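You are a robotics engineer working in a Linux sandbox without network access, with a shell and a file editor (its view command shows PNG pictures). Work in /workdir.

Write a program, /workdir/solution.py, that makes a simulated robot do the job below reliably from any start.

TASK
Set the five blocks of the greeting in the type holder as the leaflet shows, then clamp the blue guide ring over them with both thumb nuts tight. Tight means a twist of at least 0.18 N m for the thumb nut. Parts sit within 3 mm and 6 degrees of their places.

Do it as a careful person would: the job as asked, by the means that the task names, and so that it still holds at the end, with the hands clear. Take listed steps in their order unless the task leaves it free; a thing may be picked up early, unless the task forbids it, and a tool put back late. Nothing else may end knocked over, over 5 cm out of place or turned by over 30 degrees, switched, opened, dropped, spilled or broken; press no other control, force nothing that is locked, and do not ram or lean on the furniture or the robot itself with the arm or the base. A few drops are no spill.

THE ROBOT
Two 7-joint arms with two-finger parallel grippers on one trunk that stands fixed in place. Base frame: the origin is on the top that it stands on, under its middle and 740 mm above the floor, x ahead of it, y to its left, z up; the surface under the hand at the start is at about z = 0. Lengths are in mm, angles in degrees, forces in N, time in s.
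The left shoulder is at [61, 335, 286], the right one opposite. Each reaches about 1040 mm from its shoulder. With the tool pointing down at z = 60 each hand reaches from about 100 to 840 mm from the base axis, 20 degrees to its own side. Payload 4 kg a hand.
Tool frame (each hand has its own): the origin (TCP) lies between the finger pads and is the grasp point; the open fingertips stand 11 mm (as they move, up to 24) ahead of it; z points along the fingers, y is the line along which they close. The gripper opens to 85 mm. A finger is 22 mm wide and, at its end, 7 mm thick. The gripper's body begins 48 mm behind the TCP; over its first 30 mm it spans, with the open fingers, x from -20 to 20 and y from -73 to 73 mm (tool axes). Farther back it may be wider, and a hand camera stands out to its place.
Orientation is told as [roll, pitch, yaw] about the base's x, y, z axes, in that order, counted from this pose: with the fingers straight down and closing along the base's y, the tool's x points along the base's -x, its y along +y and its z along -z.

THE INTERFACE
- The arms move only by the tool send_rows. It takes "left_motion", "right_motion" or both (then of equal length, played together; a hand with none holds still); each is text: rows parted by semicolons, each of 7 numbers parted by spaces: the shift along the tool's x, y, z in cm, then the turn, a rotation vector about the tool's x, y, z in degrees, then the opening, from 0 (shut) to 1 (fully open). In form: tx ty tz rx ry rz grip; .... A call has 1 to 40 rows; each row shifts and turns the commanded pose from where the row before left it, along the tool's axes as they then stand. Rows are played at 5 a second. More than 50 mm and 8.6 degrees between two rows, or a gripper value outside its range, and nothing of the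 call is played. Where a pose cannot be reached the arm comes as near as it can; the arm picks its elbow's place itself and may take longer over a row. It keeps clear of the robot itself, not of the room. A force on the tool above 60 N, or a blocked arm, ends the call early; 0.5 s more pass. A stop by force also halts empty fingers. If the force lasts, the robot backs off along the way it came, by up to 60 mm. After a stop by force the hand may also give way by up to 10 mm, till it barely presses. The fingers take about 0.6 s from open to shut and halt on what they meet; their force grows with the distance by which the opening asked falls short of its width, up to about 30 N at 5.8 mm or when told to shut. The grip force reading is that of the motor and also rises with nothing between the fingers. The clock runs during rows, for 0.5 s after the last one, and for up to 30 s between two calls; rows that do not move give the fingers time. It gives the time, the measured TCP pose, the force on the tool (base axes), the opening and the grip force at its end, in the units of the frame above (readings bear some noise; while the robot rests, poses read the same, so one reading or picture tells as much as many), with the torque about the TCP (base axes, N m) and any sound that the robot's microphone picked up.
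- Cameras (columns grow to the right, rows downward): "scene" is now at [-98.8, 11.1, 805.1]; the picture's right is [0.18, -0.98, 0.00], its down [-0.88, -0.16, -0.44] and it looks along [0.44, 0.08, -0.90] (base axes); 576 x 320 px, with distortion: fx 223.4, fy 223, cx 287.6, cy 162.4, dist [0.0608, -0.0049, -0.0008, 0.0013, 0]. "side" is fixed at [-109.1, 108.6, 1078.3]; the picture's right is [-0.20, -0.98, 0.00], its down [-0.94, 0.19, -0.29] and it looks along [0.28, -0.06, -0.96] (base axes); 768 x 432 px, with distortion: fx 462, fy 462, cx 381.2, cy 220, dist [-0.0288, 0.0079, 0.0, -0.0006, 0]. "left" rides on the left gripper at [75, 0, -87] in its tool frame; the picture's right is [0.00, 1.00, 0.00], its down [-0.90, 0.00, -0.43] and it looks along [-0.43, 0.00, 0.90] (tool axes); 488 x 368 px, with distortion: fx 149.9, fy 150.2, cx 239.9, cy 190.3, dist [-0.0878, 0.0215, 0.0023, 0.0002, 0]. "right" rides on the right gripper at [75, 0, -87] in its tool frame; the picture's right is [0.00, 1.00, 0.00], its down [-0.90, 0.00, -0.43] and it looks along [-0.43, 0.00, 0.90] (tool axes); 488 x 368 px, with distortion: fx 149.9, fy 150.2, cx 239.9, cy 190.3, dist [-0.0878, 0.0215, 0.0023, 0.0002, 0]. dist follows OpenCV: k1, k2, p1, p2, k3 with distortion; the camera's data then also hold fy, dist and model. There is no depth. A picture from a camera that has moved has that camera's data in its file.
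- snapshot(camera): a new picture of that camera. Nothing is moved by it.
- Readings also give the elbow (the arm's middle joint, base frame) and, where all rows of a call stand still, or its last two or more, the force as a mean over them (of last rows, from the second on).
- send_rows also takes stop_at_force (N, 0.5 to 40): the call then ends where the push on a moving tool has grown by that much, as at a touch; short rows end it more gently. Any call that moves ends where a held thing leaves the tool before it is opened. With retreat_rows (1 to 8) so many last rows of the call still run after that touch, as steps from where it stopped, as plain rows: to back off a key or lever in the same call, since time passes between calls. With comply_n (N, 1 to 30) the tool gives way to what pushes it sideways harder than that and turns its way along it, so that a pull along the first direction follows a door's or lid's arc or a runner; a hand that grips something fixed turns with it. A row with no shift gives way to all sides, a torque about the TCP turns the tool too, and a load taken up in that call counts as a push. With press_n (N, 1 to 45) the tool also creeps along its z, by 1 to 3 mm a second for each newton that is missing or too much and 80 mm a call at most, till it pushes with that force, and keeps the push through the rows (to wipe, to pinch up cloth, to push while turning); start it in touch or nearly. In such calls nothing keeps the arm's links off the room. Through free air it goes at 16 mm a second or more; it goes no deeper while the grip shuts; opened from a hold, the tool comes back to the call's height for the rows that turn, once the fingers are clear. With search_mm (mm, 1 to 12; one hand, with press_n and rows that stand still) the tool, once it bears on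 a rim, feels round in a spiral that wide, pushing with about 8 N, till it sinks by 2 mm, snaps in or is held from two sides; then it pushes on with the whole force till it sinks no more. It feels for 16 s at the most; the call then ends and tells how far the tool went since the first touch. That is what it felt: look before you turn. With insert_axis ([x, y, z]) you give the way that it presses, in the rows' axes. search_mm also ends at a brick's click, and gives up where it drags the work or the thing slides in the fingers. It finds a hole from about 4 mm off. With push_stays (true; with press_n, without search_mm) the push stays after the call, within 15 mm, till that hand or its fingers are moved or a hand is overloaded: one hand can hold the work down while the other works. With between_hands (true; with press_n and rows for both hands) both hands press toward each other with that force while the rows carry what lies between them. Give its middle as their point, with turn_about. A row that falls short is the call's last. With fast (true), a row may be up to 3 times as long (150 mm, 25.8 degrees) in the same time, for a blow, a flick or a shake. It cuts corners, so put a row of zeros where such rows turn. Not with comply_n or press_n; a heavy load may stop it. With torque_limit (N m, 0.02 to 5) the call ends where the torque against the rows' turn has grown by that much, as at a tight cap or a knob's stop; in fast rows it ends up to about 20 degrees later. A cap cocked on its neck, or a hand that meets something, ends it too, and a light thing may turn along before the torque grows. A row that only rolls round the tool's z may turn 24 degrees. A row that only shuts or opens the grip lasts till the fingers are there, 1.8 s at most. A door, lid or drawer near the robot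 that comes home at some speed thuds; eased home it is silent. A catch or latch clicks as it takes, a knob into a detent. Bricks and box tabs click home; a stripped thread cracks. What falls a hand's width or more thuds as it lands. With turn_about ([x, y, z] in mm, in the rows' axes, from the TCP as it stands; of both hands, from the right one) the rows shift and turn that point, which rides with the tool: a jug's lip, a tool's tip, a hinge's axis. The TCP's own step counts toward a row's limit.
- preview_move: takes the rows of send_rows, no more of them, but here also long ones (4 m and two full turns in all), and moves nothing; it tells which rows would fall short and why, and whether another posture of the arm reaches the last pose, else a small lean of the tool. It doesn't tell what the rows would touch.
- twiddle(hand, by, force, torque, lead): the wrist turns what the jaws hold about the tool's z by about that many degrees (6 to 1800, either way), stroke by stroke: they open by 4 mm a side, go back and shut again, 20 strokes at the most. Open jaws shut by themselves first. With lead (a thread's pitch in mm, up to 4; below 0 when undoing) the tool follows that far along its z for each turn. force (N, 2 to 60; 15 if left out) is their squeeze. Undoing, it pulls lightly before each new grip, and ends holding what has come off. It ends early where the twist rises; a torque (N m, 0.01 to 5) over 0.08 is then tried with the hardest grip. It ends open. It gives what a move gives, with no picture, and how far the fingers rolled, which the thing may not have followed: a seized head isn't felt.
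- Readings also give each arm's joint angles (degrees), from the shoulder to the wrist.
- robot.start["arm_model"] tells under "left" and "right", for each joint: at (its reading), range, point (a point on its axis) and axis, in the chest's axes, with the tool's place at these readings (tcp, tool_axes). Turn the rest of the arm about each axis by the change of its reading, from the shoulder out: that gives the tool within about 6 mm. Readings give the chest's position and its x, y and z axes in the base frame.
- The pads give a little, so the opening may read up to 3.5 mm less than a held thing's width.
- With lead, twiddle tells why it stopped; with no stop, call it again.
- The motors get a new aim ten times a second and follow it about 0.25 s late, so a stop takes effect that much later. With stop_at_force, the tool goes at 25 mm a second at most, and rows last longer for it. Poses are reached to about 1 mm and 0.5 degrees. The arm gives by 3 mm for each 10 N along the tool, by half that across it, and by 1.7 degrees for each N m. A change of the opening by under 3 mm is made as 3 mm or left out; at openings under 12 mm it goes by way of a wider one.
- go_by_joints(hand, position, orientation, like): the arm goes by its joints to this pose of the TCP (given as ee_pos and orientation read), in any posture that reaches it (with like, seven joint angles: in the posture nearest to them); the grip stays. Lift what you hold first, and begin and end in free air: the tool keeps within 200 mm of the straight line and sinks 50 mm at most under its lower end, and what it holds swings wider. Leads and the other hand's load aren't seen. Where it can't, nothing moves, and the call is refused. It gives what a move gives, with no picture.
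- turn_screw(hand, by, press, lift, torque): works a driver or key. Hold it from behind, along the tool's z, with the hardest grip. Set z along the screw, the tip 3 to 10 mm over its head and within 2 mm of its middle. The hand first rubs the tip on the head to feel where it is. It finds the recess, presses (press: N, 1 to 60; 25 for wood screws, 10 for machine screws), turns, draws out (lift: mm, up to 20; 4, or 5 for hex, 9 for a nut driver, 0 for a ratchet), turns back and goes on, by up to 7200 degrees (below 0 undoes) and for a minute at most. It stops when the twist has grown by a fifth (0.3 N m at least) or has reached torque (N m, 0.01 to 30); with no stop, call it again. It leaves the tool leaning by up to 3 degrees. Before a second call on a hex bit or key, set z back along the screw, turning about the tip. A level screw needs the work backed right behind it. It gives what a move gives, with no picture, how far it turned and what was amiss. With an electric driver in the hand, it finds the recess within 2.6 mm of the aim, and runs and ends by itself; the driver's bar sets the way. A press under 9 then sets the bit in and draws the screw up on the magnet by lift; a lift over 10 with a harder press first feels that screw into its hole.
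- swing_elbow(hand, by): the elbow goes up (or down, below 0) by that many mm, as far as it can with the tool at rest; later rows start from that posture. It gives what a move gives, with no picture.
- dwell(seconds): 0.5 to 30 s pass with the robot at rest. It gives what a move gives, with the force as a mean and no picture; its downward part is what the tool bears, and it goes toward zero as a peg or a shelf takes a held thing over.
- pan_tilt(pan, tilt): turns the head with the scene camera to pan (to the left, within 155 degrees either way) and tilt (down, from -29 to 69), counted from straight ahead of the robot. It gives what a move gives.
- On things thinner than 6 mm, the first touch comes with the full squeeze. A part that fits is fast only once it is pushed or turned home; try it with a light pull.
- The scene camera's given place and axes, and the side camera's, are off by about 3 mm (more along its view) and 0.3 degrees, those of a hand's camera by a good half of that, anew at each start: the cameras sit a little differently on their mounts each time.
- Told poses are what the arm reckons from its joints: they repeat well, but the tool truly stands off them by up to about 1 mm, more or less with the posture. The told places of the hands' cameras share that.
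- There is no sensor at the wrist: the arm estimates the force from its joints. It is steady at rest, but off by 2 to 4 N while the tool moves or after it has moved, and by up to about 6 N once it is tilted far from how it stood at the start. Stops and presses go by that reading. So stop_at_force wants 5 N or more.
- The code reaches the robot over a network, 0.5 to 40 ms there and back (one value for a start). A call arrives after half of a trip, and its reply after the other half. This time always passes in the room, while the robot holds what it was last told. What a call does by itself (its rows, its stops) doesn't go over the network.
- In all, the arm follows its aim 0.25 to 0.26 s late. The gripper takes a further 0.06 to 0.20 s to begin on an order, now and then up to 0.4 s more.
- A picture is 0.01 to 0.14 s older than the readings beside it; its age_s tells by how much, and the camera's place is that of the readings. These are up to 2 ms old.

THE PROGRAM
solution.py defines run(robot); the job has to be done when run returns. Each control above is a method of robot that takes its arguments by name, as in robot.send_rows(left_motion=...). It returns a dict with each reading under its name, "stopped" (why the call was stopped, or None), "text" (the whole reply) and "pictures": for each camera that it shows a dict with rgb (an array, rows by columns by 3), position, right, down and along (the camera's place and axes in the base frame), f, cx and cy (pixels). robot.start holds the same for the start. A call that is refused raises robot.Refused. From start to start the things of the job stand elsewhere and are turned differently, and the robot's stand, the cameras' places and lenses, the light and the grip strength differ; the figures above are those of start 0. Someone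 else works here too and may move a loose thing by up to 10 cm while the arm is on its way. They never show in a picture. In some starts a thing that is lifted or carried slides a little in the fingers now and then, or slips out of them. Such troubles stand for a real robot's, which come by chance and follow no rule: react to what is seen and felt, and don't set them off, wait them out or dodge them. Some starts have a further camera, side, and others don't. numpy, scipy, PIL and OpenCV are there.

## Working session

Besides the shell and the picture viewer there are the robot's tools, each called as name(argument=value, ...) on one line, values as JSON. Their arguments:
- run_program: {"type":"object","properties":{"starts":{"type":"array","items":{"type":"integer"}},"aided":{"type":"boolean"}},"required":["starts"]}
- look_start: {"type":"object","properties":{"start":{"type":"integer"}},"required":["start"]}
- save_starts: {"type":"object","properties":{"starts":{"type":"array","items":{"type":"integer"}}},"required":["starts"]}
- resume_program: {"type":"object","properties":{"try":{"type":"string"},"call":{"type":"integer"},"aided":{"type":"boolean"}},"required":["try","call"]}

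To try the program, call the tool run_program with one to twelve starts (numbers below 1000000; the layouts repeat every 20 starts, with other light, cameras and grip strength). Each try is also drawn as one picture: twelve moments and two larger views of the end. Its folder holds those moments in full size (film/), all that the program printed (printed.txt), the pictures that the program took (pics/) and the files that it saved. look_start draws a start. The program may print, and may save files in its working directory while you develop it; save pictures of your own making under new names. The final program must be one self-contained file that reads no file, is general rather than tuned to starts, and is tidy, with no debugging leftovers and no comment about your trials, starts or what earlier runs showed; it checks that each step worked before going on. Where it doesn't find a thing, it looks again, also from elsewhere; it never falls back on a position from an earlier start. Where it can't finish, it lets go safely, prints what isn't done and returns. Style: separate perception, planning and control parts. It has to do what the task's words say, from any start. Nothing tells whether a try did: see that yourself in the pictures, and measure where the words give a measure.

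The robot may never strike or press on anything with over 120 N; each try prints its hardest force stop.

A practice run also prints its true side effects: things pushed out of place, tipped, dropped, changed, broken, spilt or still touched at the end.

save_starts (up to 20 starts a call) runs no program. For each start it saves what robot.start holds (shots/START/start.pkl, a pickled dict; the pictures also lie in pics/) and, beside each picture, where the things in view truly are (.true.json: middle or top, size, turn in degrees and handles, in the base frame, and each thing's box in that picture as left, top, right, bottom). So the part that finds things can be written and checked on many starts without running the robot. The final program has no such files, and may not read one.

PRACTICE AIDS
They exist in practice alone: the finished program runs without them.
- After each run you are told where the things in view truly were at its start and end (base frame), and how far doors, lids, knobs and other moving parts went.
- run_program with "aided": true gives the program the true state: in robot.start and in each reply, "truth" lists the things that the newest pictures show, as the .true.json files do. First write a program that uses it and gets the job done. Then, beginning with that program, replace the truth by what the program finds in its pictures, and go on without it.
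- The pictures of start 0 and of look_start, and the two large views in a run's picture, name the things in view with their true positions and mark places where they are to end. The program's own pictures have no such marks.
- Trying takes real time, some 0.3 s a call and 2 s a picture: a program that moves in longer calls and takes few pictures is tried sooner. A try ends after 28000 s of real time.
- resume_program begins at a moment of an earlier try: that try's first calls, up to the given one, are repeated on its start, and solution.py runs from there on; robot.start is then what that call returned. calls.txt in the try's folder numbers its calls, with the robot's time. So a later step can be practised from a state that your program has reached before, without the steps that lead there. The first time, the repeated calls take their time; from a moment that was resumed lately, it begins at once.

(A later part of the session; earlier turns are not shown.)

View /workdir/dev/v.png

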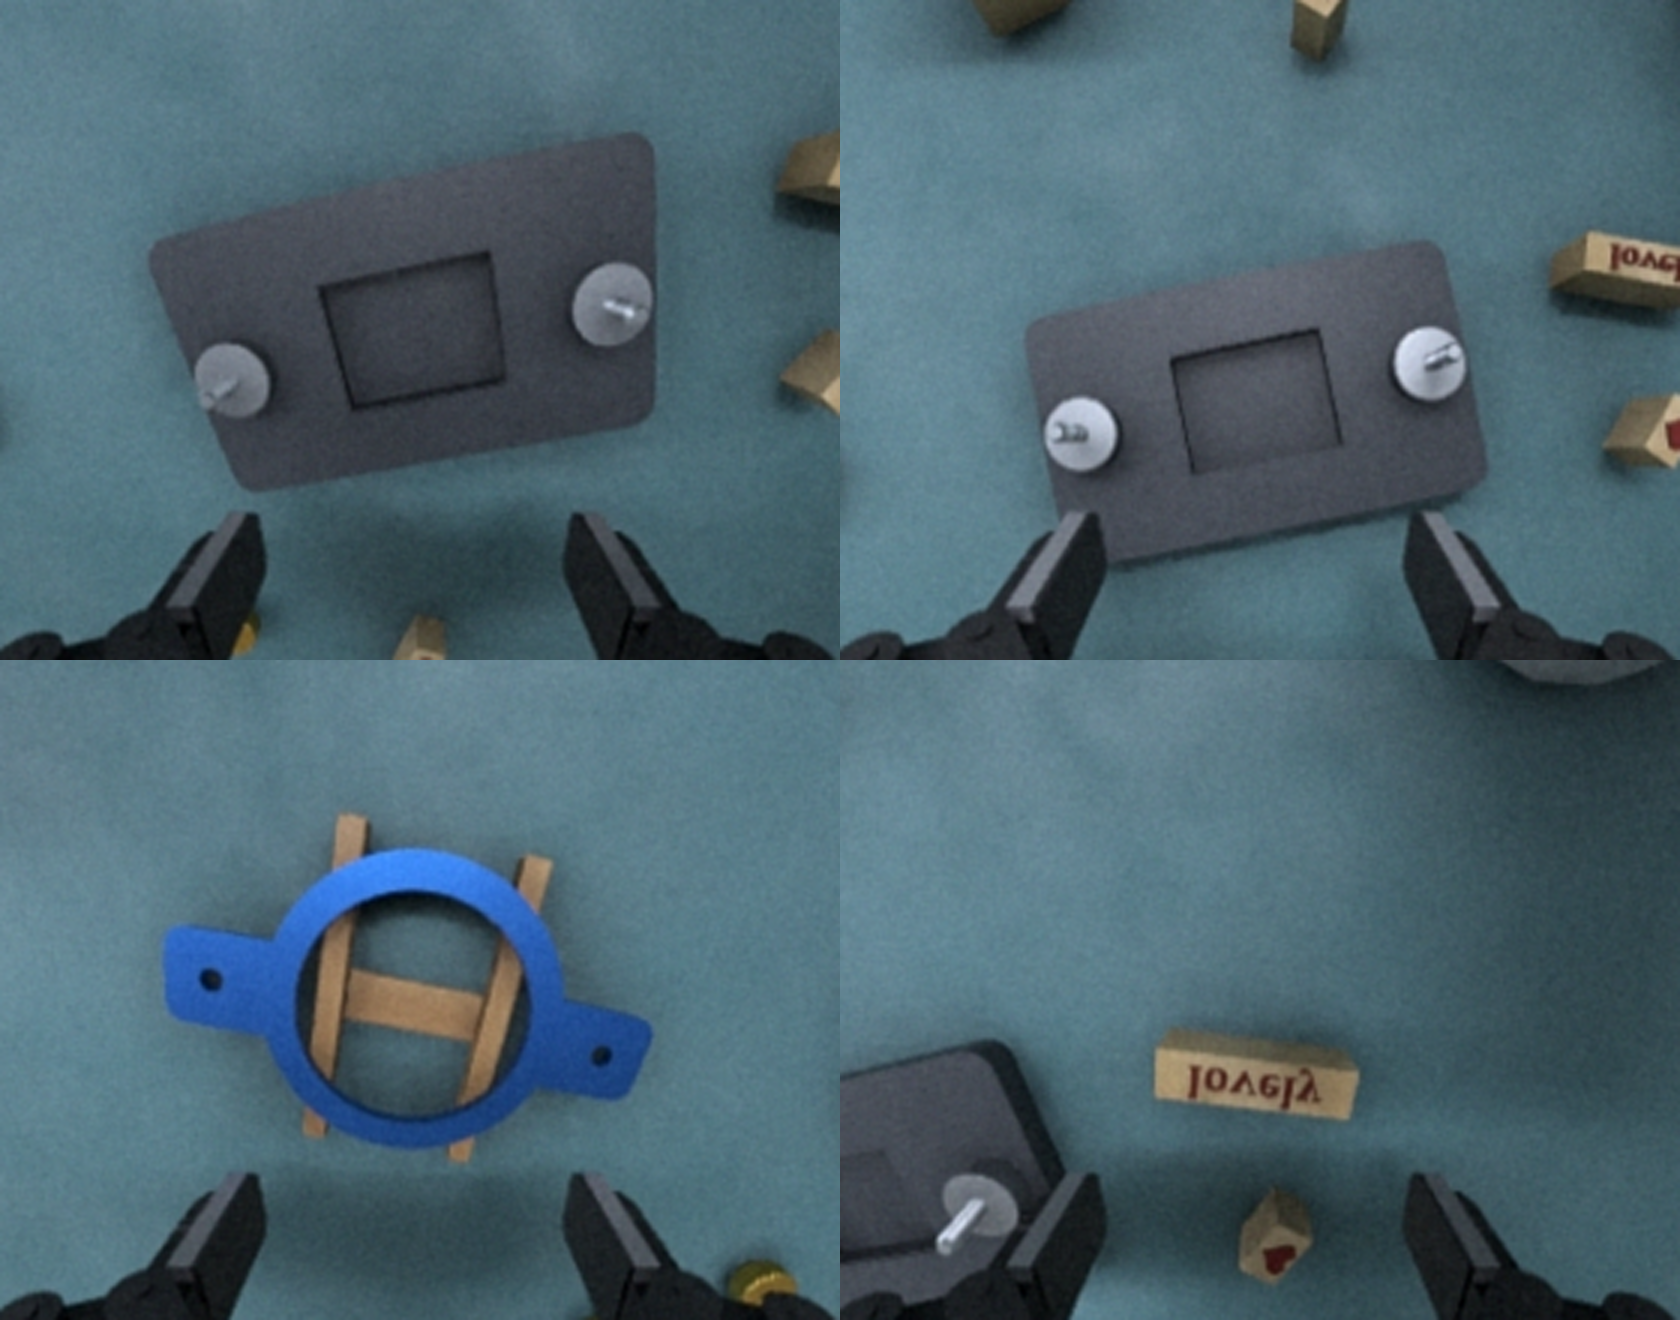

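View /workdir/dev/v2.png

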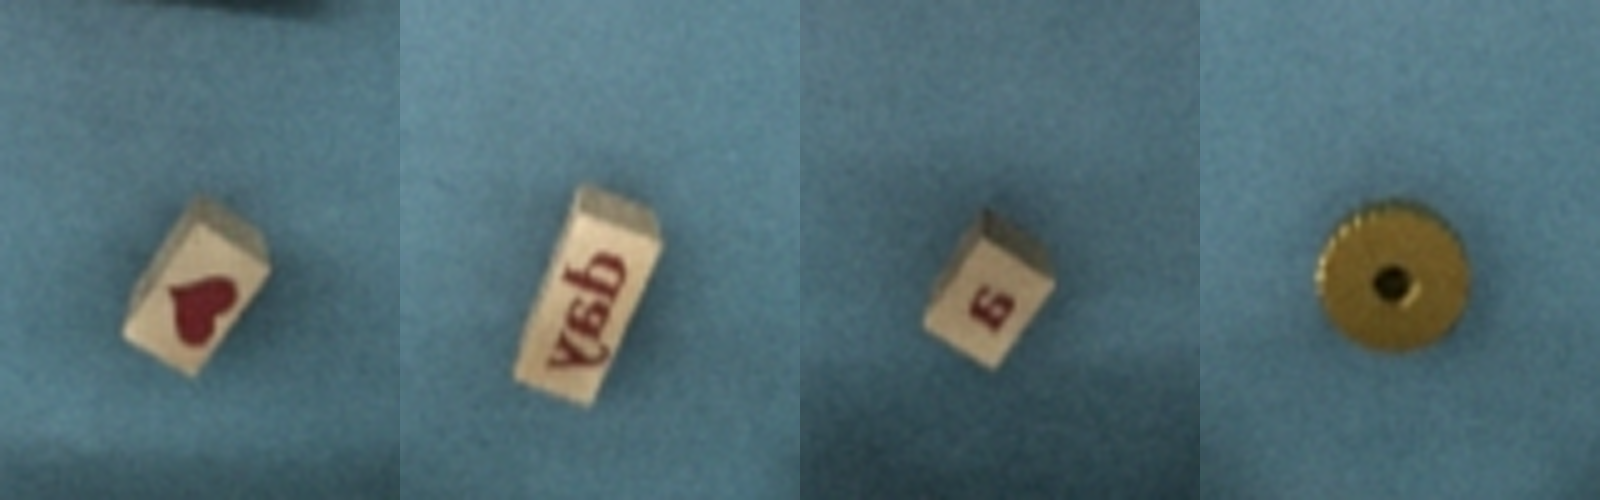

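```bash
cd /workdir; cat > dev/lib0.py <<'E'
import numpy as np, pickle, cv2
from scipy.spatial.transform import Rotation as Rot
np.set_printoptions(suppress=True, linewidth=200)
R0 = np.diag([-1., 1., -1.])
CAM = np.array([75., 0., -87.])
def rot(rpy): return Rot.from_euler('xyz', rpy, degrees=True).as_matrix() @ R0
def ry(yaw, pitch=0): return rot([0, pitch, yaw])
def dirv(a): return np.array([np.cos(np.radians(a)), np.sin(np.radians(a)), 0])
class Arm:
    def __init__(s, robot, side):
        s.robot, s.side, s.last = robot, side, robot.start
        s.grip = min(1.0, robot.start[side+'_grip_width']/85.)
        s.sync(); s.log = []
    def sync(s): s.cp, s.cR = s.pose()
    def pose(s):
        return np.array(s.last[s.side+'_ee_pos'], float), rot(s.last[s.side+'_orientation'])
    def rows(s, p, R, grip=None, step=40., ang=8.):
        p0, Ra = s.cp, s.cR
        if grip is not None: s.grip = grip
        rv = Rot.from_matrix(Ra.T @ R).as_rotvec()
        n = max(1, int(np.ceil(max(np.linalg.norm(p-p0)/step, np.degrees(np.linalg.norm(rv))/ang))))
        out = []
        for i in range(n):
            Ri = Ra @ Rot.from_rotvec(rv*i/n).as_matrix()
            d = Ri.T @ (p-p0)/n/10
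            out.append(' '.join('%.4f' % v for v in [*d, *np.degrees(rv/n), s.grip]))
        s.cp, s.cR = p, R
        return out
    def send(s, rows, **kw):
        for i in range(0, len(rows), 40):
            s.last = s.robot.send_rows(**{s.side+'_motion': ';'.join(rows[i:i+40])}, **kw)
        return s.last
    def show(s, tag=''):
        r = s.last; q, Q = s.pose()
        print(tag, s.cp.round(1), 'err', (q-s.cp).round(1), np.degrees(Rot.from_matrix(Q @ s.cR.T).as_rotvec()).round(1), 'F', r[s.side+'_wrist_force'], 'w', r[s.side+'_grip_width'], r[s.side+'_gripper_force'], 'q7', r[s.side+'_joint angles'][6], r['stopped'] or '', r['t'])
    def move(s, p, R=None, grip=None, step=40., ang=8., tag='move', hold=0, **kw):
        p = np.array(p, float)
        rows = s.rows(p, s.cR if R is None else R, grip, step, ang)
        r = s.send(rows + ['0 0 0 0 0 0 %.4f' % s.grip]*hold, **kw)
        s.show(tag)
        if r['stopped']: s.sync()
        return r
    def setgrip(s, mm):
        return s.move(s.cp, s.cR, mm/85., tag='grip')
    def dwell(s, t):
        s.last = s.robot.dwell(seconds=t); s.show('  dwell')
    def snap(s, name):
        r = s.robot.snapshot(camera=s.side)
        d = dict(r['pictures'][s.side]); d['tcp'], d['R'] = s.pose(); d['truth'] = r.get('truth'); d['width'] = s.last[s.side+'_grip_width']
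        pickle.dump(d, open(name+'.pkl', 'wb'))
        return r
def thing(r, name):
    return [t for t in r['truth'] if t['name'].startswith(name)]
E
cat dev/lib0.py > solution.py; cat >> solution.py <<'E'
def run(robot):
    a = Arm(robot, 'right')
    H = np.array([253., 108, 0]); hy = -79
    u = dirv(hy); v = dirv(hy+90); Z = np.array([0, 0, 1.])
    a.move(H+[0,0,120], ry(0)); a.dwell(0.5); a.dwell(0.5); a.dwell(2)
    for d in ([0.5,0,0],[0.5,0,0],[0,0.5,0],[0,0.3,0],[0,0,-0.5],[-1,0,0],[0,-1,0],[0,0,0],[0,0,-2]):
        a.move(a.cp+d)
    a.dwell(1)
    k = 0
    for yaw in (11, 56, 101, 146, 191, 236, 281):
        f = dirv(yaw)
        a.move(H+f*30+Z*75, ry(yaw), hold=2); a.snap('h%d' % k); k += 1
        a.move(H-f*25+Z*75, ry(yaw, -35), hold=2); a.snap('h%d' % k); k += 1
        a.move(H+f*30+Z*75, ry(yaw))
    a.move(H+Z*75, ry(191)); a.move(H+Z*75, ry(101)); a.move(H+Z*75, ry(11))
    for w in (85, 60, 40, 20, 0):
        a.setgrip(w); a.dwell(0.5); a.snap('f%d' % w)
    for nm, P in (('table', H+v*80), ('plate', H+v*35), ('pocket', H), ('stud', H+u*60)):
        a.move(P+Z*80)
        if nm != 'stud': a.move(P+Z*45)
        r = a.move(P+Z*10, step=2, stop_at_force=5, tag=nm); a.dwell(0.5)
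        if nm == 'table': print(r['text'])
        a.move(a.cp+Z*1); a.move(a.cp+Z*1); a.move(a.cp-Z*2); a.move(a.cp-Z*1);
        a.move(P+Z*80)
    P = H+v*80
    for w in (20, 30, 56, 85):
        a.move(P+Z*80, grip=w/85.); a.move(P+Z*35, hold=3)
        r = a.move(P+Z*0, step=2, stop_at_force=5, tag='w%d' % w); a.dwell(0.5)
    a.move(P+Z*100)
    G = np.array([267., -141, 0])
    k = 0
    for yaw in (-11, 79, 169):
        f = dirv(yaw)
        a.move(G+f*30+Z*55, ry(yaw), hold=2); a.snap('g%d' % k); k += 1
        a.move(G-f*15+Z*55, ry(yaw, -35), hold=2); a.snap('g%d' % k); k += 1
E
```

```text
(no output)
```

run_program(starts=[0], aided=true)

```text
start 0: the program ran to its end; ended at 138 s after 131 calls; force stops 0; side effects: none; picture: runs/004_start0/film.png
truly, at the start (base frame, mm): type holder middle [253.0, 108.0, 22.0], turned -79.0 degrees; have type block middle [85.0, 12.0, 12.0], turned 116.0 degrees; shortest type block middle [102.0, 133.0, 12.0], turned 146.0 degrees; day type block middle [405.0, 109.0, 12.0], turned 158.0 degrees; heart type block middle [263.0, 259.0, 12.0], turned -33.0 degrees; lovely type block middle [202.0, 253.0, 12.0], turned -97.0 degrees; guide ring middle [267.0, -141.0, 15.0], turned -101.0 degrees; thumb nut middle [391.0, 19.0, 8.0], turned -101.0 degrees; thumb nut middle [425.0, -51.0, 8.0], turned -15.0 degrees; leaflet middle [572.0, -16.0, 133.0], turned -89.0 degrees; ring rest middle [267.0, -141.0, 6.0], turned -101.0 degrees
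truly, at the end (base frame, mm): type holder middle [263.0, 111.0, 22.0], turned -85.0 degrees; have type block middle [85.0, 12.0, 12.0], turned 116.0 degrees; shortest type block middle [102.0, 133.0, 12.0], turned 146.0 degrees; day type block middle [405.0, 109.0, 12.0], turned 158.0 degrees; heart type block middle [263.0, 259.0, 12.0], turned -33.0 degrees; lovely type block middle [202.0, 253.0, 12.0], turned -97.0 degrees; guide ring middle [267.0, -141.0, 15.0], turned -101.0 degrees; thumb nut middle [391.0, 19.0, 8.0], turned -101.0 degrees; thumb nut middle [425.0, -51.0, 8.0], turned -15.0 degrees; ring rest middle [267.0, -141.0, 6.0], turned -101.0 degrees; leaflet middle [572.0, -16.0, 133.0], turned -89.0 degrees
5 0.2 q7 -65.2  109.8
w30 [331.5 123.3   0. ] err [-0.7 -0.2 29.8] [-0.1  0.1  0. ] F [-0.6, -1.1, 0.4] w 29.5 0.0 q7 -65.8 stopped in row 5 (right hand): the force on the tool changed by as much as was asked; the commanded pose now lies on the row's line, as far along as the tool got 111.4
  dwell [330.8 123.1  29.8] err [-0.1  0.1  0. ] [ 0.1 -0.1 -0. ] F [-0.9, -0.4, -0.7] w 29.5 0.2 q7 -65.9  112.4
move [331.5 123.3  80. ] err [ 0.5 -0.1 -0.4] [ 0.1 -0.   0. ] F [0.3, 0.0, -0.3] w 55.6 0.2 q7 -63.0  113.3
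move [331.5 123.3  35. ] err [1.6 0.2 0.1] [ 0.2 -0.1 -0.2] F [2.6, 0.0, 1.8] w 55.6 0.0 q7 -65.1  114.8
w56 [331.5 123.3   0. ] err [ 2.   0.3 32.7] [ 0.1 -0.2 -0.3] F [4.0, 1.0, 0.2] w 55.6 0.1 q7 -65.6 stopped in row 3 (right hand): the force on the tool changed by as much as was asked; the commanded pose now lies on the row's line, as far along as the tool got 115.9
  dwell [333.5 123.6  32.7] err [0. 0. 0.] [0. 0. 0.] F [4.0, 0.9, 0.3] w 55.6 0.1 q7 -65.6  116.9
move [331.5 123.3  80. ] err [-1.9 -0.5  1. ] [0.1 0.1 0. ] F [-0.2, -1.2, -2.4] w 85.3 0.0 q7 -63.5  117.8
move [331.5 123.3  35. ] err [-3.3  2.6  4.2] [0.7 0.4 0.1] F [-2.6, 1.7, 6.5] w 86.4 2.9 q7 -65.1  119.3
w85 [331.5 123.3   0. ] err [-4.   5.1 37.5] [1.2 0.6 0.2] F [1.0, -0.1, 0.7] w 86.0 0.0 q7 -65.1 stopped in row 5 (right hand): the force on the tool changed by as much as was asked; the commanded pose now lies on the row's line, as far along as the tool got 120.8
  dwell [327.5 128.4  37.5] err [-0.2  0.1  0. ] [-0.1 -0.1 -0. ] F [1.3, 0.1, 0.8] w 86.0 0.0 q7 -65.1  121.8
move [331.5 123.3 100. ] err [-0.6 -0.2  0.6] [ 0.1 -0.1  0.1] F [0.7, 0.0, -1.6] w 85.3 0.1 q7 -61.5  122.7
move [ 296.4 -146.7   55. ] err [-0.9  0.1  0.1] [ 0.2 -0.1  0.1] F [0.0, 0.0, -0.3] w 85.3 0.0 q7 60.8  127.2
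move [ 252.3 -138.1   55. ] err [14.5 -2.1 -0.1] [ 2.1 11.5 -0.1] F [-0.4, -0.5, -1.0] w 85.3 0.0 q7 9.9  129.0
move [ 272.7 -111.6   55. ] err [13.9 -2.6 -2.8] [ 2.3 11.6 -0.4] F [-0.2, 0.5, -0.6] w 85.3 0.1 q7 145.4  133.3
move [ 264.1 -155.7   55. ] err [14.4 -2.6 -2.5] [ 2.3 11.6  0. ] F [-0.7, -0.4, -1.4] w 85.3 0.2 q7 157.7  135.2
move [ 237.6 -135.3   55. ] err [ 36.2 -19.8   3.1] [ 18.1  25.3 -60.5] F [0.0, 0.8, -0.4] w 85.3 0.1 q7 175.7 stopped in row 6 (right hand): the arm was blocked (upper arm on something outside); the commanded pose is now the measured one 137.4
move [ 281.7 -143.9   55. ] err [ -5.4 -13.4   4.1] [ -6.3  -2.6 -60.8] F [-0.7, 0.1, 0.3] w 85.3 0.0 q7 175.8  138.1
```

```bash
cd /workdir; cut -c1-230 runs/004_start0/printed.txt | sed 's/stopped in row/STOP/; s/(right hand): the force.*//' | head -120
```

```text
move [253. 108. 120.] err [-0.6  0.2 -0.2] [0. 0. 0.] F [0.0, -1.5, -0.2] w 85.3 0.1 q7 108.7  2.1
  dwell [253. 108. 120.] err [-0.4 -0.2  0. ] [0.1 0.  0. ] F [0.3, -1.6, -0.1] w 85.3 0.0 q7 108.8  3.1
  dwell [253. 108. 120.] err [-0.4 -0.2  0. ] [0.1 0.  0. ] F [0.2, -1.4, -0.2] w 85.3 0.0 q7 108.8  4.1
  dwell [253. 108. 120.] err [-0.4 -0.2  0. ] [0.1 0.  0. ] F [0.3, -1.5, -0.1] w 85.3 0.0 q7 108.8  6.6
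move [253.5 108.  120. ] err [-0.2 -0.1  0.2] [0.1 0.  0. ] F [1.0, -0.6, 0.1] w 85.3 0.1 q7 108.8  7.3
move [254. 108. 120.] err [-0.4 -0.3  0. ] [0.1 0.  0. ] F [1.2, -0.7, -0.4] w 85.3 0.0 q7 108.8  8.0
move [254.  108.5 120. ] err [-0.4 -0.8  0. ] [0.1 0.  0. ] F [1.0, -0.6, -0.4] w 85.3 0.1 q7 108.8  8.7
move [254.  108.8 120. ] err [-0.7  0.5  0.1] [0.1 0.  0. ] F [0.7, -0.1, -1.0] w 85.3 0.0 q7 108.8  9.4
move [254.  108.8 119.5] err [-0.6  0.4  0.6] [0.1 0.  0. ] F [0.6, -0.2, -1.0] w 85.3 0.1 q7 108.8  10.2
move [253.  108.8 119.5] err [-0.5 -0.1  0.6] [0.1 0.  0. ] F [0.8, -0.9, -0.3] w 85.3 0.0 q7 108.7  10.9
move [253.  107.8 119.5] err [-0.2  0.   0.6] [0.1 0.  0. ] F [1.3, -0.6, -0.9] w 85.3 0.1 q7 108.7  11.6
move [253.  107.8 119.5] err [-0.3  0.1  0.7] [0.1 0.  0. ] F [1.3, -0.7, -0.8] w 85.3 0.1 q7 108.7  12.3
move [253.  107.8 117.5] err [-0.7  0.  -0.1] [0.1 0.  0. ] F [0.9, -0.7, -0.7] w 85.3 0.0 q7 108.6  13.0
  dwell [253.  107.8 117.5] err [-0.7  0.  -0.1] [0.1 0.  0. ] F [0.9, -0.8, -0.7] w 85.3 0.0 q7 108.6  14.5
move [282.4 113.7  75. ] err [-0.  -0.1  0.1] [0.  0.  0.2] F [-0.2, -1.0, -1.5] w 85.3 0.0 q7 119.6  15.8
move [228.5 103.2  75. ] err [-0.3 -0.1  0.2] [-0.   0.1 -0.2] F [-0.3, 0.3, -0.2] w 85.3 0.0 q7 66.6  17.8
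move [282.4 113.7  75. ] err [-0.9  0.9  0.5] [0.1 0.  0.3] F [0.5, -0.7, -0.2] w 85.3 0.0 q7 118.7  19.3
move [269.8 132.9  75. ] err [-0.7 -0.2 -0.1] [-0.   0.1 -0.1] F [0.7, -0.5, 1.0] w 85.3 0.0 q7 152.7  21.4
move [239.   87.3  75. ] err [-0.1  0.2  0.6] [-0.2  0.   0.1] F [-0.3, 0.7, -1.0] w 85.3 0.0 q7 132.7  23.8
move [269.8 132.9  75. ] err [-1.2 -0.4 -0.9] [-0.2  0.1  0.1] F [0.8, -1.1, -0.5] w 85.3 0.1 q7 149.2  26.7
move [247.3 137.4  75. ] err [-0.6 -0.3 -0.2] [-0.1  0.1 -0.1] F [1.3, -0.9, 0.4] w 85.3 0.0 q7 175.5  29.6
move [257.8  83.5  75. ] err [-0.1  0.3  0.8] [-0.1 -0.3  0.2] F [0.1, -0.2, -1.1] w 85.3 0.1 q7 136.3  31.9
move [247.3 137.4  75. ] err [-0.8 -0.2  0.4] [ 0.  -0.1  0.1] F [-0.7, -0.8, -0.1] w 85.3 0.1 q7 171.3  33.8
move [228.1 124.8  75. ] err [6.7 4.6 0.3] [  0.3  -0.  -23. ] F [1.9, 0.0, -0.5] w 85.3 0.2 q7 175.2  35.6
move [273.7  94.   75. ] err [-34.9  29.9  -0.3] [-22.7 -22.3 -23. ] F [0.4, -0.5, 0.4] w 85.3 0.1 q7 175.1  36.4
move [228.1 124.8  75. ] err [  1.4  13.9 -12.9] [ -7.5  -7.6 -23.6] F [0.7, 0.3, -0.2] w 85.3 0.1 q7 175.3  37.6
move [223.6 102.3  75. ] err [  5.7  36.7 -12.6] [ -4.3 -10.4 -68.5] F [1.1, 0.3, -0.4] w 85.3 0.0 q7 175.3  38.3
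move [277.5 112.8  75. ] err [-33.9   2.5  -7.3] [-11.7 -27.5 -67.5] F [2.0, 0.9, -0.3] w 85.3 0.1 q7 175.1  39.4
move [223.6 102.3  75. ] err [  0.4  39.6 -25.7] [ -6.8 -17.3 -68.9] F [-0.6, -0.4, -1.6] w 85.3 0.0 q7 175.0  40.8
move [236.2  83.1  75. ] err [-12.9  58.8 -25.6] [   0.4  -20.9 -113. ] F [1.3, -0.2, -1.3] w 85.3 0.1 q7 175.3  41.5
move [267.  128.7  75. ] err [-20.3 -24.2 -12.7] [   0.1  -28.1 -112.3] F [-0.6, -0.9, -1.2] w 85.3 0.0 q7 175.4  43.0
move [236.2  83.1  75. ] err [-14.4  59.1 -32.7] [   0.4  -24.3 -112.9] F [1.3, 0.3, -0.9] w 85.3 0.0 q7 175.5  44.6
move [258.7  78.6  75. ] err [-37.8  62.5 -32.8] [  11.5  -26.5 -157.1] F [0.8, -0.1, -1.6] w 85.3 0.0 q7 175.2  45.3
move [248.2 132.5  75. ] err [ -2.1 -33.8 -14.6] [  12.4  -28.2 -156.6] F [0.4, -0.3, 0.0] w 85.3 0.0 q7 175.2  47.3
move [258.7  78.6  75. ] err [-38.5  63.3 -34.7] [  12.   -28.2 -156.8] F [-0.5, -0.7, -0.9] w 85.3 0.0 q7 175.5  48.8
move [253. 108.  75.] err [-18.3  10.7 -23.5] [  12.3  -28.  -156.7] F [-0.4, -0.4, -1.3] w 85.3 0.0 q7 89.9  51.7
move [253. 108.  75.] err [-18.2  11.1 -23. ] [  12.5  -28.  -156.9] F [1.2, -1.4, -0.2] w 85.3 0.0 q7 4.6  54.6
move [253. 108.  75.] err [-18.7  10.4 -23.2] [  12.2  -28.3 -156.6] F [0.5, 0.0, -0.8] w 85.3 0.1 q7 -77.1  57.5
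grip [253. 108.  75.] err [-18.5  10.6 -23.3] [  12.1  -28.2 -156.6] F [0.4, -0.1, -1.1] w 85.3 0.0 q7 -77.1  58.2
  dwell [253. 108.  75.] err [-18.5  10.6 -23.4] [  12.1  -28.2 -156.6] F [0.4, 0.0, -1.1] w 85.3 0.0 q7 -77.1  59.2
grip [253. 108.  75.] err [-18.5  10.6 -23.4] [  12.1  -28.2 -156.6] F [0.4, 0.0, -1.2] w 60.3 0.0 q7 -77.1  60.4
  dwell [253. 108.  75.] err [-18.5  10.6 -23.4] [  12.1  -28.2 -156.6] F [0.3, 0.1, -1.1] w 60.3 0.1 q7 -77.1  61.4
grip [253. 108.  75.] err [-18.5  10.6 -23.4] [  12.1  -28.2 -156.6] F [0.5, 0.0, -1.1] w 40.5 0.0 q7 -77.1  62.3
  dwell [253. 108.  75.] err [-18.5  10.6 -23.4] [  12.1  -28.2 -156.6] F [0.3, 0.1, -1.2] w 40.5 0.0 q7 -77.1  63.3
grip [253. 108.  75.] err [-18.5  10.6 -23.4] [  12.1  -28.2 -156.6] F [0.4, 0.0, -1.0] w 20.4 0.1 q7 -77.1  64.4
  dwell [253. 108.  75.] err [-18.5  10.6 -23.4] [  12.1  -28.2 -156.6] F [0.4, 0.1, -1.0] w 20.4 0.2 q7 -77.1  65.4
grip [253. 108.  75.] err [-18.5  10.6 -23.4] [  12.1  -28.2 -156.6] F [0.4, 0.1, -1.2] w 0.0 22.2 q7 -77.1  66.4
  dwell [253. 108.  75.] err [-18.5  10.6 -23.4] [  12.1  -28.2 -156.6] F [0.5, 0.1, -1.1] w 0.0 22.2 q7 -77.1  67.4
move [331.5 123.3  80. ] err [-166.1  -45.9  -24.7] [  12.4  -28.1 -156.6] F [0.6, -0.6, -0.4] w 0.0 22.1 q7 -87.6  68.5
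move [331.5 123.3  45. ] err [-159.9  -56.4  -21. ] [  12.   -28.4 -156.6] F [-0.4, 0.5, 3.8] w 0.0 22.4 q7 -89.1  69.2
table [331.5 123.3  10. ] err [-159.8  -56.6   14. ] [  12.   -28.4 -156.6] F [1.2, 0.6, 2.1] w 0.0 22.6 q7 -89.1 STOP 3 
  dwell [171.7  66.7  24. ] err [0.9 1.1 0.3] [ 0.1 -0.   0. ] F [0.2, 0.1, 0.2] w 0.0 22.4 q7 -89.0  71.2
t: 70.2
left_ee_pos: [525.8, 465.2, 289.3]
left_orientation: [0.0, 0.0, 0.0]
left_wrist_force: [0.2, 0.1, -0.3]
left_torque: [0.02, 0.01, 0.01]
left_grip_width: 85.3
left_gripper_force: 0.1
left_joint angles: [14.2, 30.6, 51.8, 78.7, -23.8, 81.9, -143.1]
left_elbow: [273.9, 283.9, 646.1]
right_ee_pos: [171.7, 66.7, 24.0]
right_orientation: [21.9, 0.6, -148.1]
right_wrist_force: [1.2, 0.6, 2.1]
right_torque: [-0.2, 0.11, -0.22]
right_grip_width: 0.0
right_gripper_force: 22.6
right_joint angles: [62.2, 55.1, -37.1, 95.5, 45.6, 67.0, -89.1]
right_elbow: [226.0, -30.0, 530.0]
right joints allow a turn about the tool's z of: [130.0, -280.0]
chest position: [0.0, -0.1, 285.9]
chest axes: [[1.0, 0.0, 0.0], [0.0, 1.0, 0.0], [0.0, 0.0, 1.0]]
head pan, tilt: [10.2, 63.8]
STOP 3 
move [171.7  66.7  25. ] err [0.7 1.  0.4] [ 0.1 -0.   0. ] F [0.3, -0.5, -0.6] w 0.0 21.9 q7 -88.9  72.0
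move [171.7  66.7  26. ] err [1.1 1.3 0.1] [ 0.1 -0.   0. ] F [0.1, 0.0, -1.4] w 0.0 22.3 q7 -88.8  72.7
move [171.7  66.7  24. ] err [0.9 0.8 0.1] [ 0.1 -0.   0. ] F [-0.2, 1.0, 0.6] w 0.0 21.9 q7 -89.0  73.4
move [171.7  66.7  23. ] err [1.  0.6 1. ] [0. 0. 0.] F [-0.3, 0.2, 2.6] w 0.0 22.3 q7 -88.9  74.1
move [331.5 123.3  80. ] err [-0.5  0.6  0.5] [ 0.1 -0.   0. ] F [0.3, -0.6, -0.3] w 0.0 22.5 q7 -64.1  76.3
move [287.4 114.7  80. ] err [ 0.   0.3 -0.5] [ 0.1 -0.   0. ] F [1.5, 0.1, -1.2] w 0.0 21.9 q7 -69.5  78.0
move [287.4 114.7  45. ] err [ 0.1  0.6 -0.6] [ 0.1 -0.1 -0. ] F [0.4, -0.8, 0.3] w 0.0 22.2 q7 -71.6  78.7
plate [287.4 114.7  10. ] err [ 0.7  0.3 28.9] [0. 0. 0.] F [-1.2, 0.0, -0.1] w 0.0 22.6 q7 -71.7 STOP 6 
  dwell [288.1 115.   38.9] err [0.2 0.1 0.1] [ 0.1 -0.   0. ] F [-1.0, 0.3, -0.8] w 0.0 22.3 q7 -71.7  81.5
move [288.1 115.   39.9] err [0.  0.1 0.3] [ 0.1 -0.   0. ] F [-0.2, 0.6, -1.7] w 0.0 22.5 q7 -71.7  82.2
move [288.1 115.   40.9] err [0.1 0.1 0.3] [ 0.1 -0.   0. ] F [0.1, 0.4, -1.8] w 0.0 22.4 q7 -71.6  82.9
move [288.1 115.   38.9] err [ 0.3 -0.1  0.2] [0.1 0.1 0. ] F [0.7, -0.4, -0.7] w 0.0 22.6 q7 -71.7  83.6
move [288.1 115.   37.9] err [0.3 0.1 1.1] [ 0.1 -0.   0. ] F [0.5, -0.4, 1.3] w 0.0 22.4 q7 -71.7  84.3
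move [287.4 114.7  80. ] err [ 0.3 -0.2  0.3] [ 0.1 -0.   0. ] F [-0.1, -1.6, -1.3] w 0.0 22.4 q7 -69.5  85.2
move [253. 108.  80.] err [-0.4  0.2 -0.2] [ 0.1 -0.2  0. ] F [1.3, -0.9, -1.0] w 0.0 22.4 q7 -73.7  85.9
move [253. 108.  45.] err [ 0.2  0.2 -0.1] [ 0.1 -0.1 -0. ] F [1.0, 1.0, -0.3] w 0.0 22.2 q7 -75.8  86.6
pocket [253. 108.  10.] err [-0.1  0.4 20.2] [0.1 0.1 0. ] F [1.2, -0.2, 0.7] w 0.0 22.3 q7 -76.4 STOP 11 
  dwell [252.9 108.4  30.2] err [0.  0.1 0. ] [0. 0. 0.] F [1.0, -0.3, 0.4] w 0.0 22.5 q7 -76.4  90.3
move [252.9 108.4  31.2] err [ 0.1  0.  -0.2] [ 0.1 -0.1  0. ] F [0.7, -1.1, -0.4] w 0.0 22.4 q7 -76.3  91.0
move [252.9 108.4  32.2] err [ 0.1  0.4 -0.1] [ 0.1 -0.1  0. ] F [0.8, 0.3, -0.5] w 0.0 22.5 q7 -76.3  91.7
move [252.9 108.4  30.2] err [ 0.1  0.1 -0.1] [ 0.1 -0.1  0. ] F [1.0, 0.3, -0.4] w 0.0 22.1 q7 -76.4  92.4
move [252.9 108.4  29.2] err [0.1 0.2 0.9] [-0.1 -0.1 -0. ] F [0.8, -0.4, 1.8] w 0.0 22.4 q7 -76.3  93.1
move [253. 108.  80.] err [ 0.3 -0.6 -0.2] [ 0.1 -0.   0. ] F [0.1, 0.8, 0.8] w 0.0 22.6 q7 -73.5  94.0
move [264.4  49.1  80. ] err [ 0.1 -0.1 -0.4] [ 0.2 -0.1  0.1] F [1.2, -0.1, -1.9] w 0.0 22.0 q7 -75.7  94.9
stud [264.4  49.1  10. ] err [ 0.6 -1.1 54.6] [ 0.1 -0.1  0. ] F [-1.7, -0.5, 1.2] w 0.0 22.5 q7 -76.5 STOP 9 
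  dwell [265.   48.   64.6] err [0.2 0.1 0. ] [0. 0. 0.] F [-1.5, -0.4, 0.7] w 0.0 22.9 q7 -76.5  98.3
move [265.   48.   65.6] err [ 0.5  0.4 -0.5] [-0.1  0.  -0. ] F [-0.6, -2.3, -0.6] w 0.0 22.6 q7 -76.4  99.0
move [265.   48.   66.6] err [ 0.   0.9 -0.2] [0. 0. 0.] F [-0.4, -1.1, -1.7] w 0.0 22.7 q7 -76.3  99.7
move [265.   48.   64.6] err [ 0.3  0.3 -0.1] [-0.1 -0.1 -0. ] F [0.4, -1.8, -0.7] w 0.0 22.5 q7 -76.4  100.5
move [265.   48.   63.6] err [0.3 0.3 0.9] [0. 0. 0.] F [0.0, -2.1, 1.0] w 0.0 22.5 q7 -76.5  101.2
move [264.4  49.1  80. ] err [-0.2  0.1  0.2] [ 0.  -0.   0.1] F [0.2, 0.0, -0.1] w 0.0 22.9 q7 -75.3  101.9
move [331.5 123.3  80. ] err [-0.4  0.  -0.8] [-0.2  0.3  0. ] F [-1.1, -0.7, -1.1] w 20.0 0.0 q7 -63.0  103.0
move [331.5 123.3  35. ] err [-0.   0.4  0.1] [0.1 0.1 0.1] F [1.9, -0.3, 0.8] w 20.0 0.1 q7 -65.7  104.5
w20 [331.5 123.3   0. ] err [ 0.2  0.7 28.5] [ 0.  -0.   0.1] F [1.3, -0.7, 1.3] w 19.6 0.1 q7 -65.9 STOP 7 
  dwell [331.7 124.   28.5] err [-0.1  0.2  0.1] [0. 0. 0.] F [1.2, -0.3, 0.7] w 19.6 0.0 q7 -65.9  107.4
move [331.5 123.3  80. ] err [-0.4 -0.3 -1. ] [0.1 0.1 0. ] F [0.3, 0.1, -1.1] w 29.5 0.0 q7 -63.3  108.3
move [331.5 123.3  35. ] err [-0.  -0.2 -0.5] [0. 0. 0.] F [0.5, -1.5, -0.6] w 29.5 0.2 q7 -65.2  109.8
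w30 [331.5 123.3   0. ] err [-0.7 -0.2 29.8] [-0.1  0.1  0. ] F [-0.6, -1.1, 0.4] w 29.5 0.0 q7 -65.8 STOP 5 
  dwell [330.8 123.1  29.8] err [-0.1  0.1  0. ] [ 0.1 -0.1 -0. ] F [-0.9, -0.4, -0.7] w 29.5 0.2 q7 -65.9  112.4
move [331.5 123.3  80. ] err [ 0.5 -0.1 -0.4] [ 0.1 -0.   0. ] F [0.3, 0.0, -0.3] w 55.6 0.2 q7 -63.0  113.3
move [331.5 123.3  35. ] err [1.6 0.2 0.1] [ 0.2 -0.1 -0.2] F [2.6, 0.0, 1.8] w 55.6 0.0 q7 -65.1  114.8
w56 [331.5 123.3   0. ] err [ 2.   0.3 32.7] [ 0.1 -0.2 -0.3] F [4.0, 1.0, 0.2] w 55.6 0.1 q7 -65.6 STOP 3 
  dwell [333.5 123.6  32.7] err [0. 0. 0.] [0. 0. 0.] F [4.0, 0.9, 0.3] w 55.6 0.1 q7 -65.6  116.9
move [331.5 123.3  80. ] err [-1.9 -0.5  1. ] [0.1 0.1 0. ] F [-0.2, -1.2, -2.4] w 85.3 0.0 q7 -63.5  117.8
move [331.5 123.3  35. ] err [-3.3  2.6  4.2] [0.7 0.4 0.1] F [-2.6, 1.7, 6.5] w 86.4 2.9 q7 -65.1  119.3
w85 [331.5 123.3   0. ] err [-4.   5.1 37.5] [1.2 0.6 0.2] F [1.0, -0.1, 0.7] w 86.0 0.0 q7 -65.1 STOP 5 
```

View /workdir/runs/004_start0/film.png

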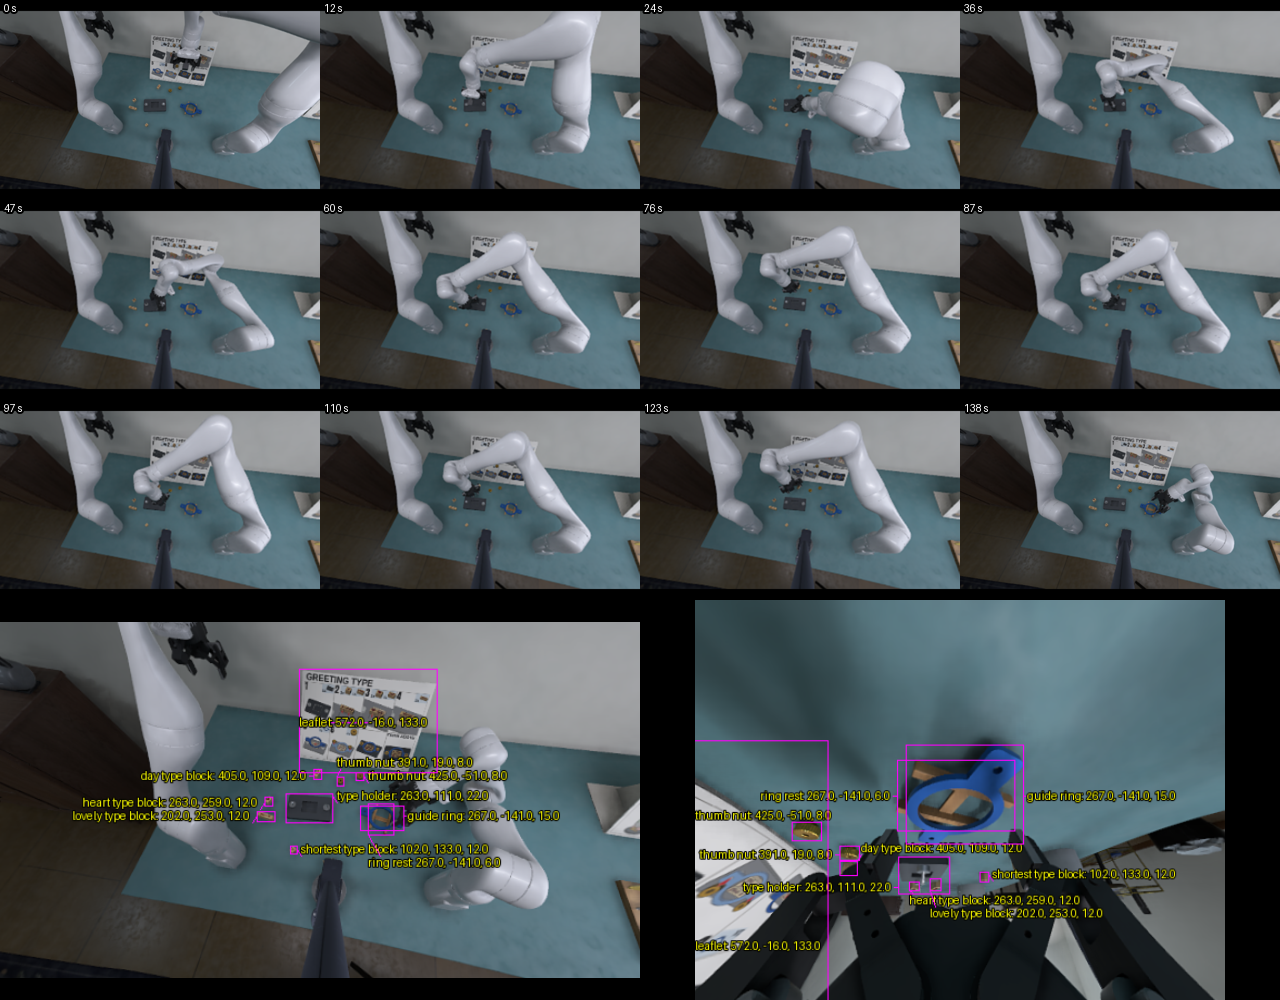

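```bash
cd /workdir; cat > dev/vis.py <<'E'
import pickle,numpy as np,cv2
np.set_printoptions(suppress=True, linewidth=200, precision=2)
def L(p): return pickle.load(open(p,'rb'))
def up(im,f): return cv2.resize(np.ascontiguousarray(im),None,fx=f,fy=f,interpolation=cv2.INTER_CUBIC)
def grid(ims,n):
    h=max(i.shape[0] for i in ims); w=max(i.shape[1] for i in ims)
    ims=[np.pad(i,((0,h-i.shape[0]+2),(0,w-i.shape[1]+2),(0,0))) for i in ims]
    ims=ims+[ims[0]*0]*(-len(ims)%n)
    return np.vstack([np.hstack(ims[i:i+n]) for i in range(0,len(ims),n)])
def save(im,name='dev/v.png'): cv2.imwrite(name,np.ascontiguousarray(im[:,:,::-1]))
def proj(d,P):
    Q=(np.asarray(P,float)-d['position'])@np.array([d['right'],d['down'],d['along']]).T
    x,y=Q[...,0]/Q[...,2],Q[...,1]/Q[...,2]; k1,k2,p1,p2,k3=d['dist']; r=x*x+y*y; g=1+k1*r+k2*r*r+k3*r**3
    return np.stack([d['cx']+d['f']*(x*g+2*p1*x*y+p2*(r+2*x*x)), d['cy']+d['fy']*(y*g+p1*(r+2*y*y)+2*p2*x*y)],-1)
def ortho(d,c,yaw,w,h,z,res):
    a=np.radians(yaw); U,V=np.meshgrid(np.arange(-w/2,w/2,res)+res/2,-(np.arange(-h/2,h/2,res)+res/2))
    P=np.stack([c[0]+U*np.cos(a)-V*np.sin(a),c[1]+U*np.sin(a)+V*np.cos(a),U*0+z],-1)
    m=proj(d,P).astype(np.float32); return cv2.remap(d['rgb'],m[...,0],m[...,1],cv2.INTER_CUBIC)
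E
python3 -c "
import sys; sys.path.insert(0,'dev')
from vis import *
ims=[]
for n in ['h0','h1','h3','h4','h5','h7']:
    d=L(f'runs/004_start0/{n}.pkl'); c=proj(d,[253,108,15]).astype(int)
    print(n,d['position'],d['along'],[t for t in d['truth'] if 'holder' in t['name']][0]['centre'])
    im=np.pad(d['rgb'],((100,100),(100,100),(0,0)))
    ims.append(up(im[c[1]+20:c[1]+180,c[0]+5:c[0]+195],3.4))
save(grid(ims,3))
"
```

```text
h0 [208.2  99.  162.6] [ 0.42  0.08 -0.9 ] [253.0, 108.0, 22.0]
h1 [118.1  82.7 104.1] [ 0.85  0.16 -0.49] [253.0, 108.0, 22.0]
h3 [176.   -5.2 104.6] [ 0.48  0.72 -0.49] [253.0, 108.0, 22.0]
h4 [260.6  63.5 162.4] [-0.08  0.42 -0.9 ] [253.0, 108.0, 22.0]
h5 [278.6 -25.5 104.8] [-0.17  0.85 -0.5 ] [253.0, 108.0, 22.0]
h7 [281.5  55.9 157.2] [-0.26  0.41 -0.88] [253.0, 108.0, 22.0]
```

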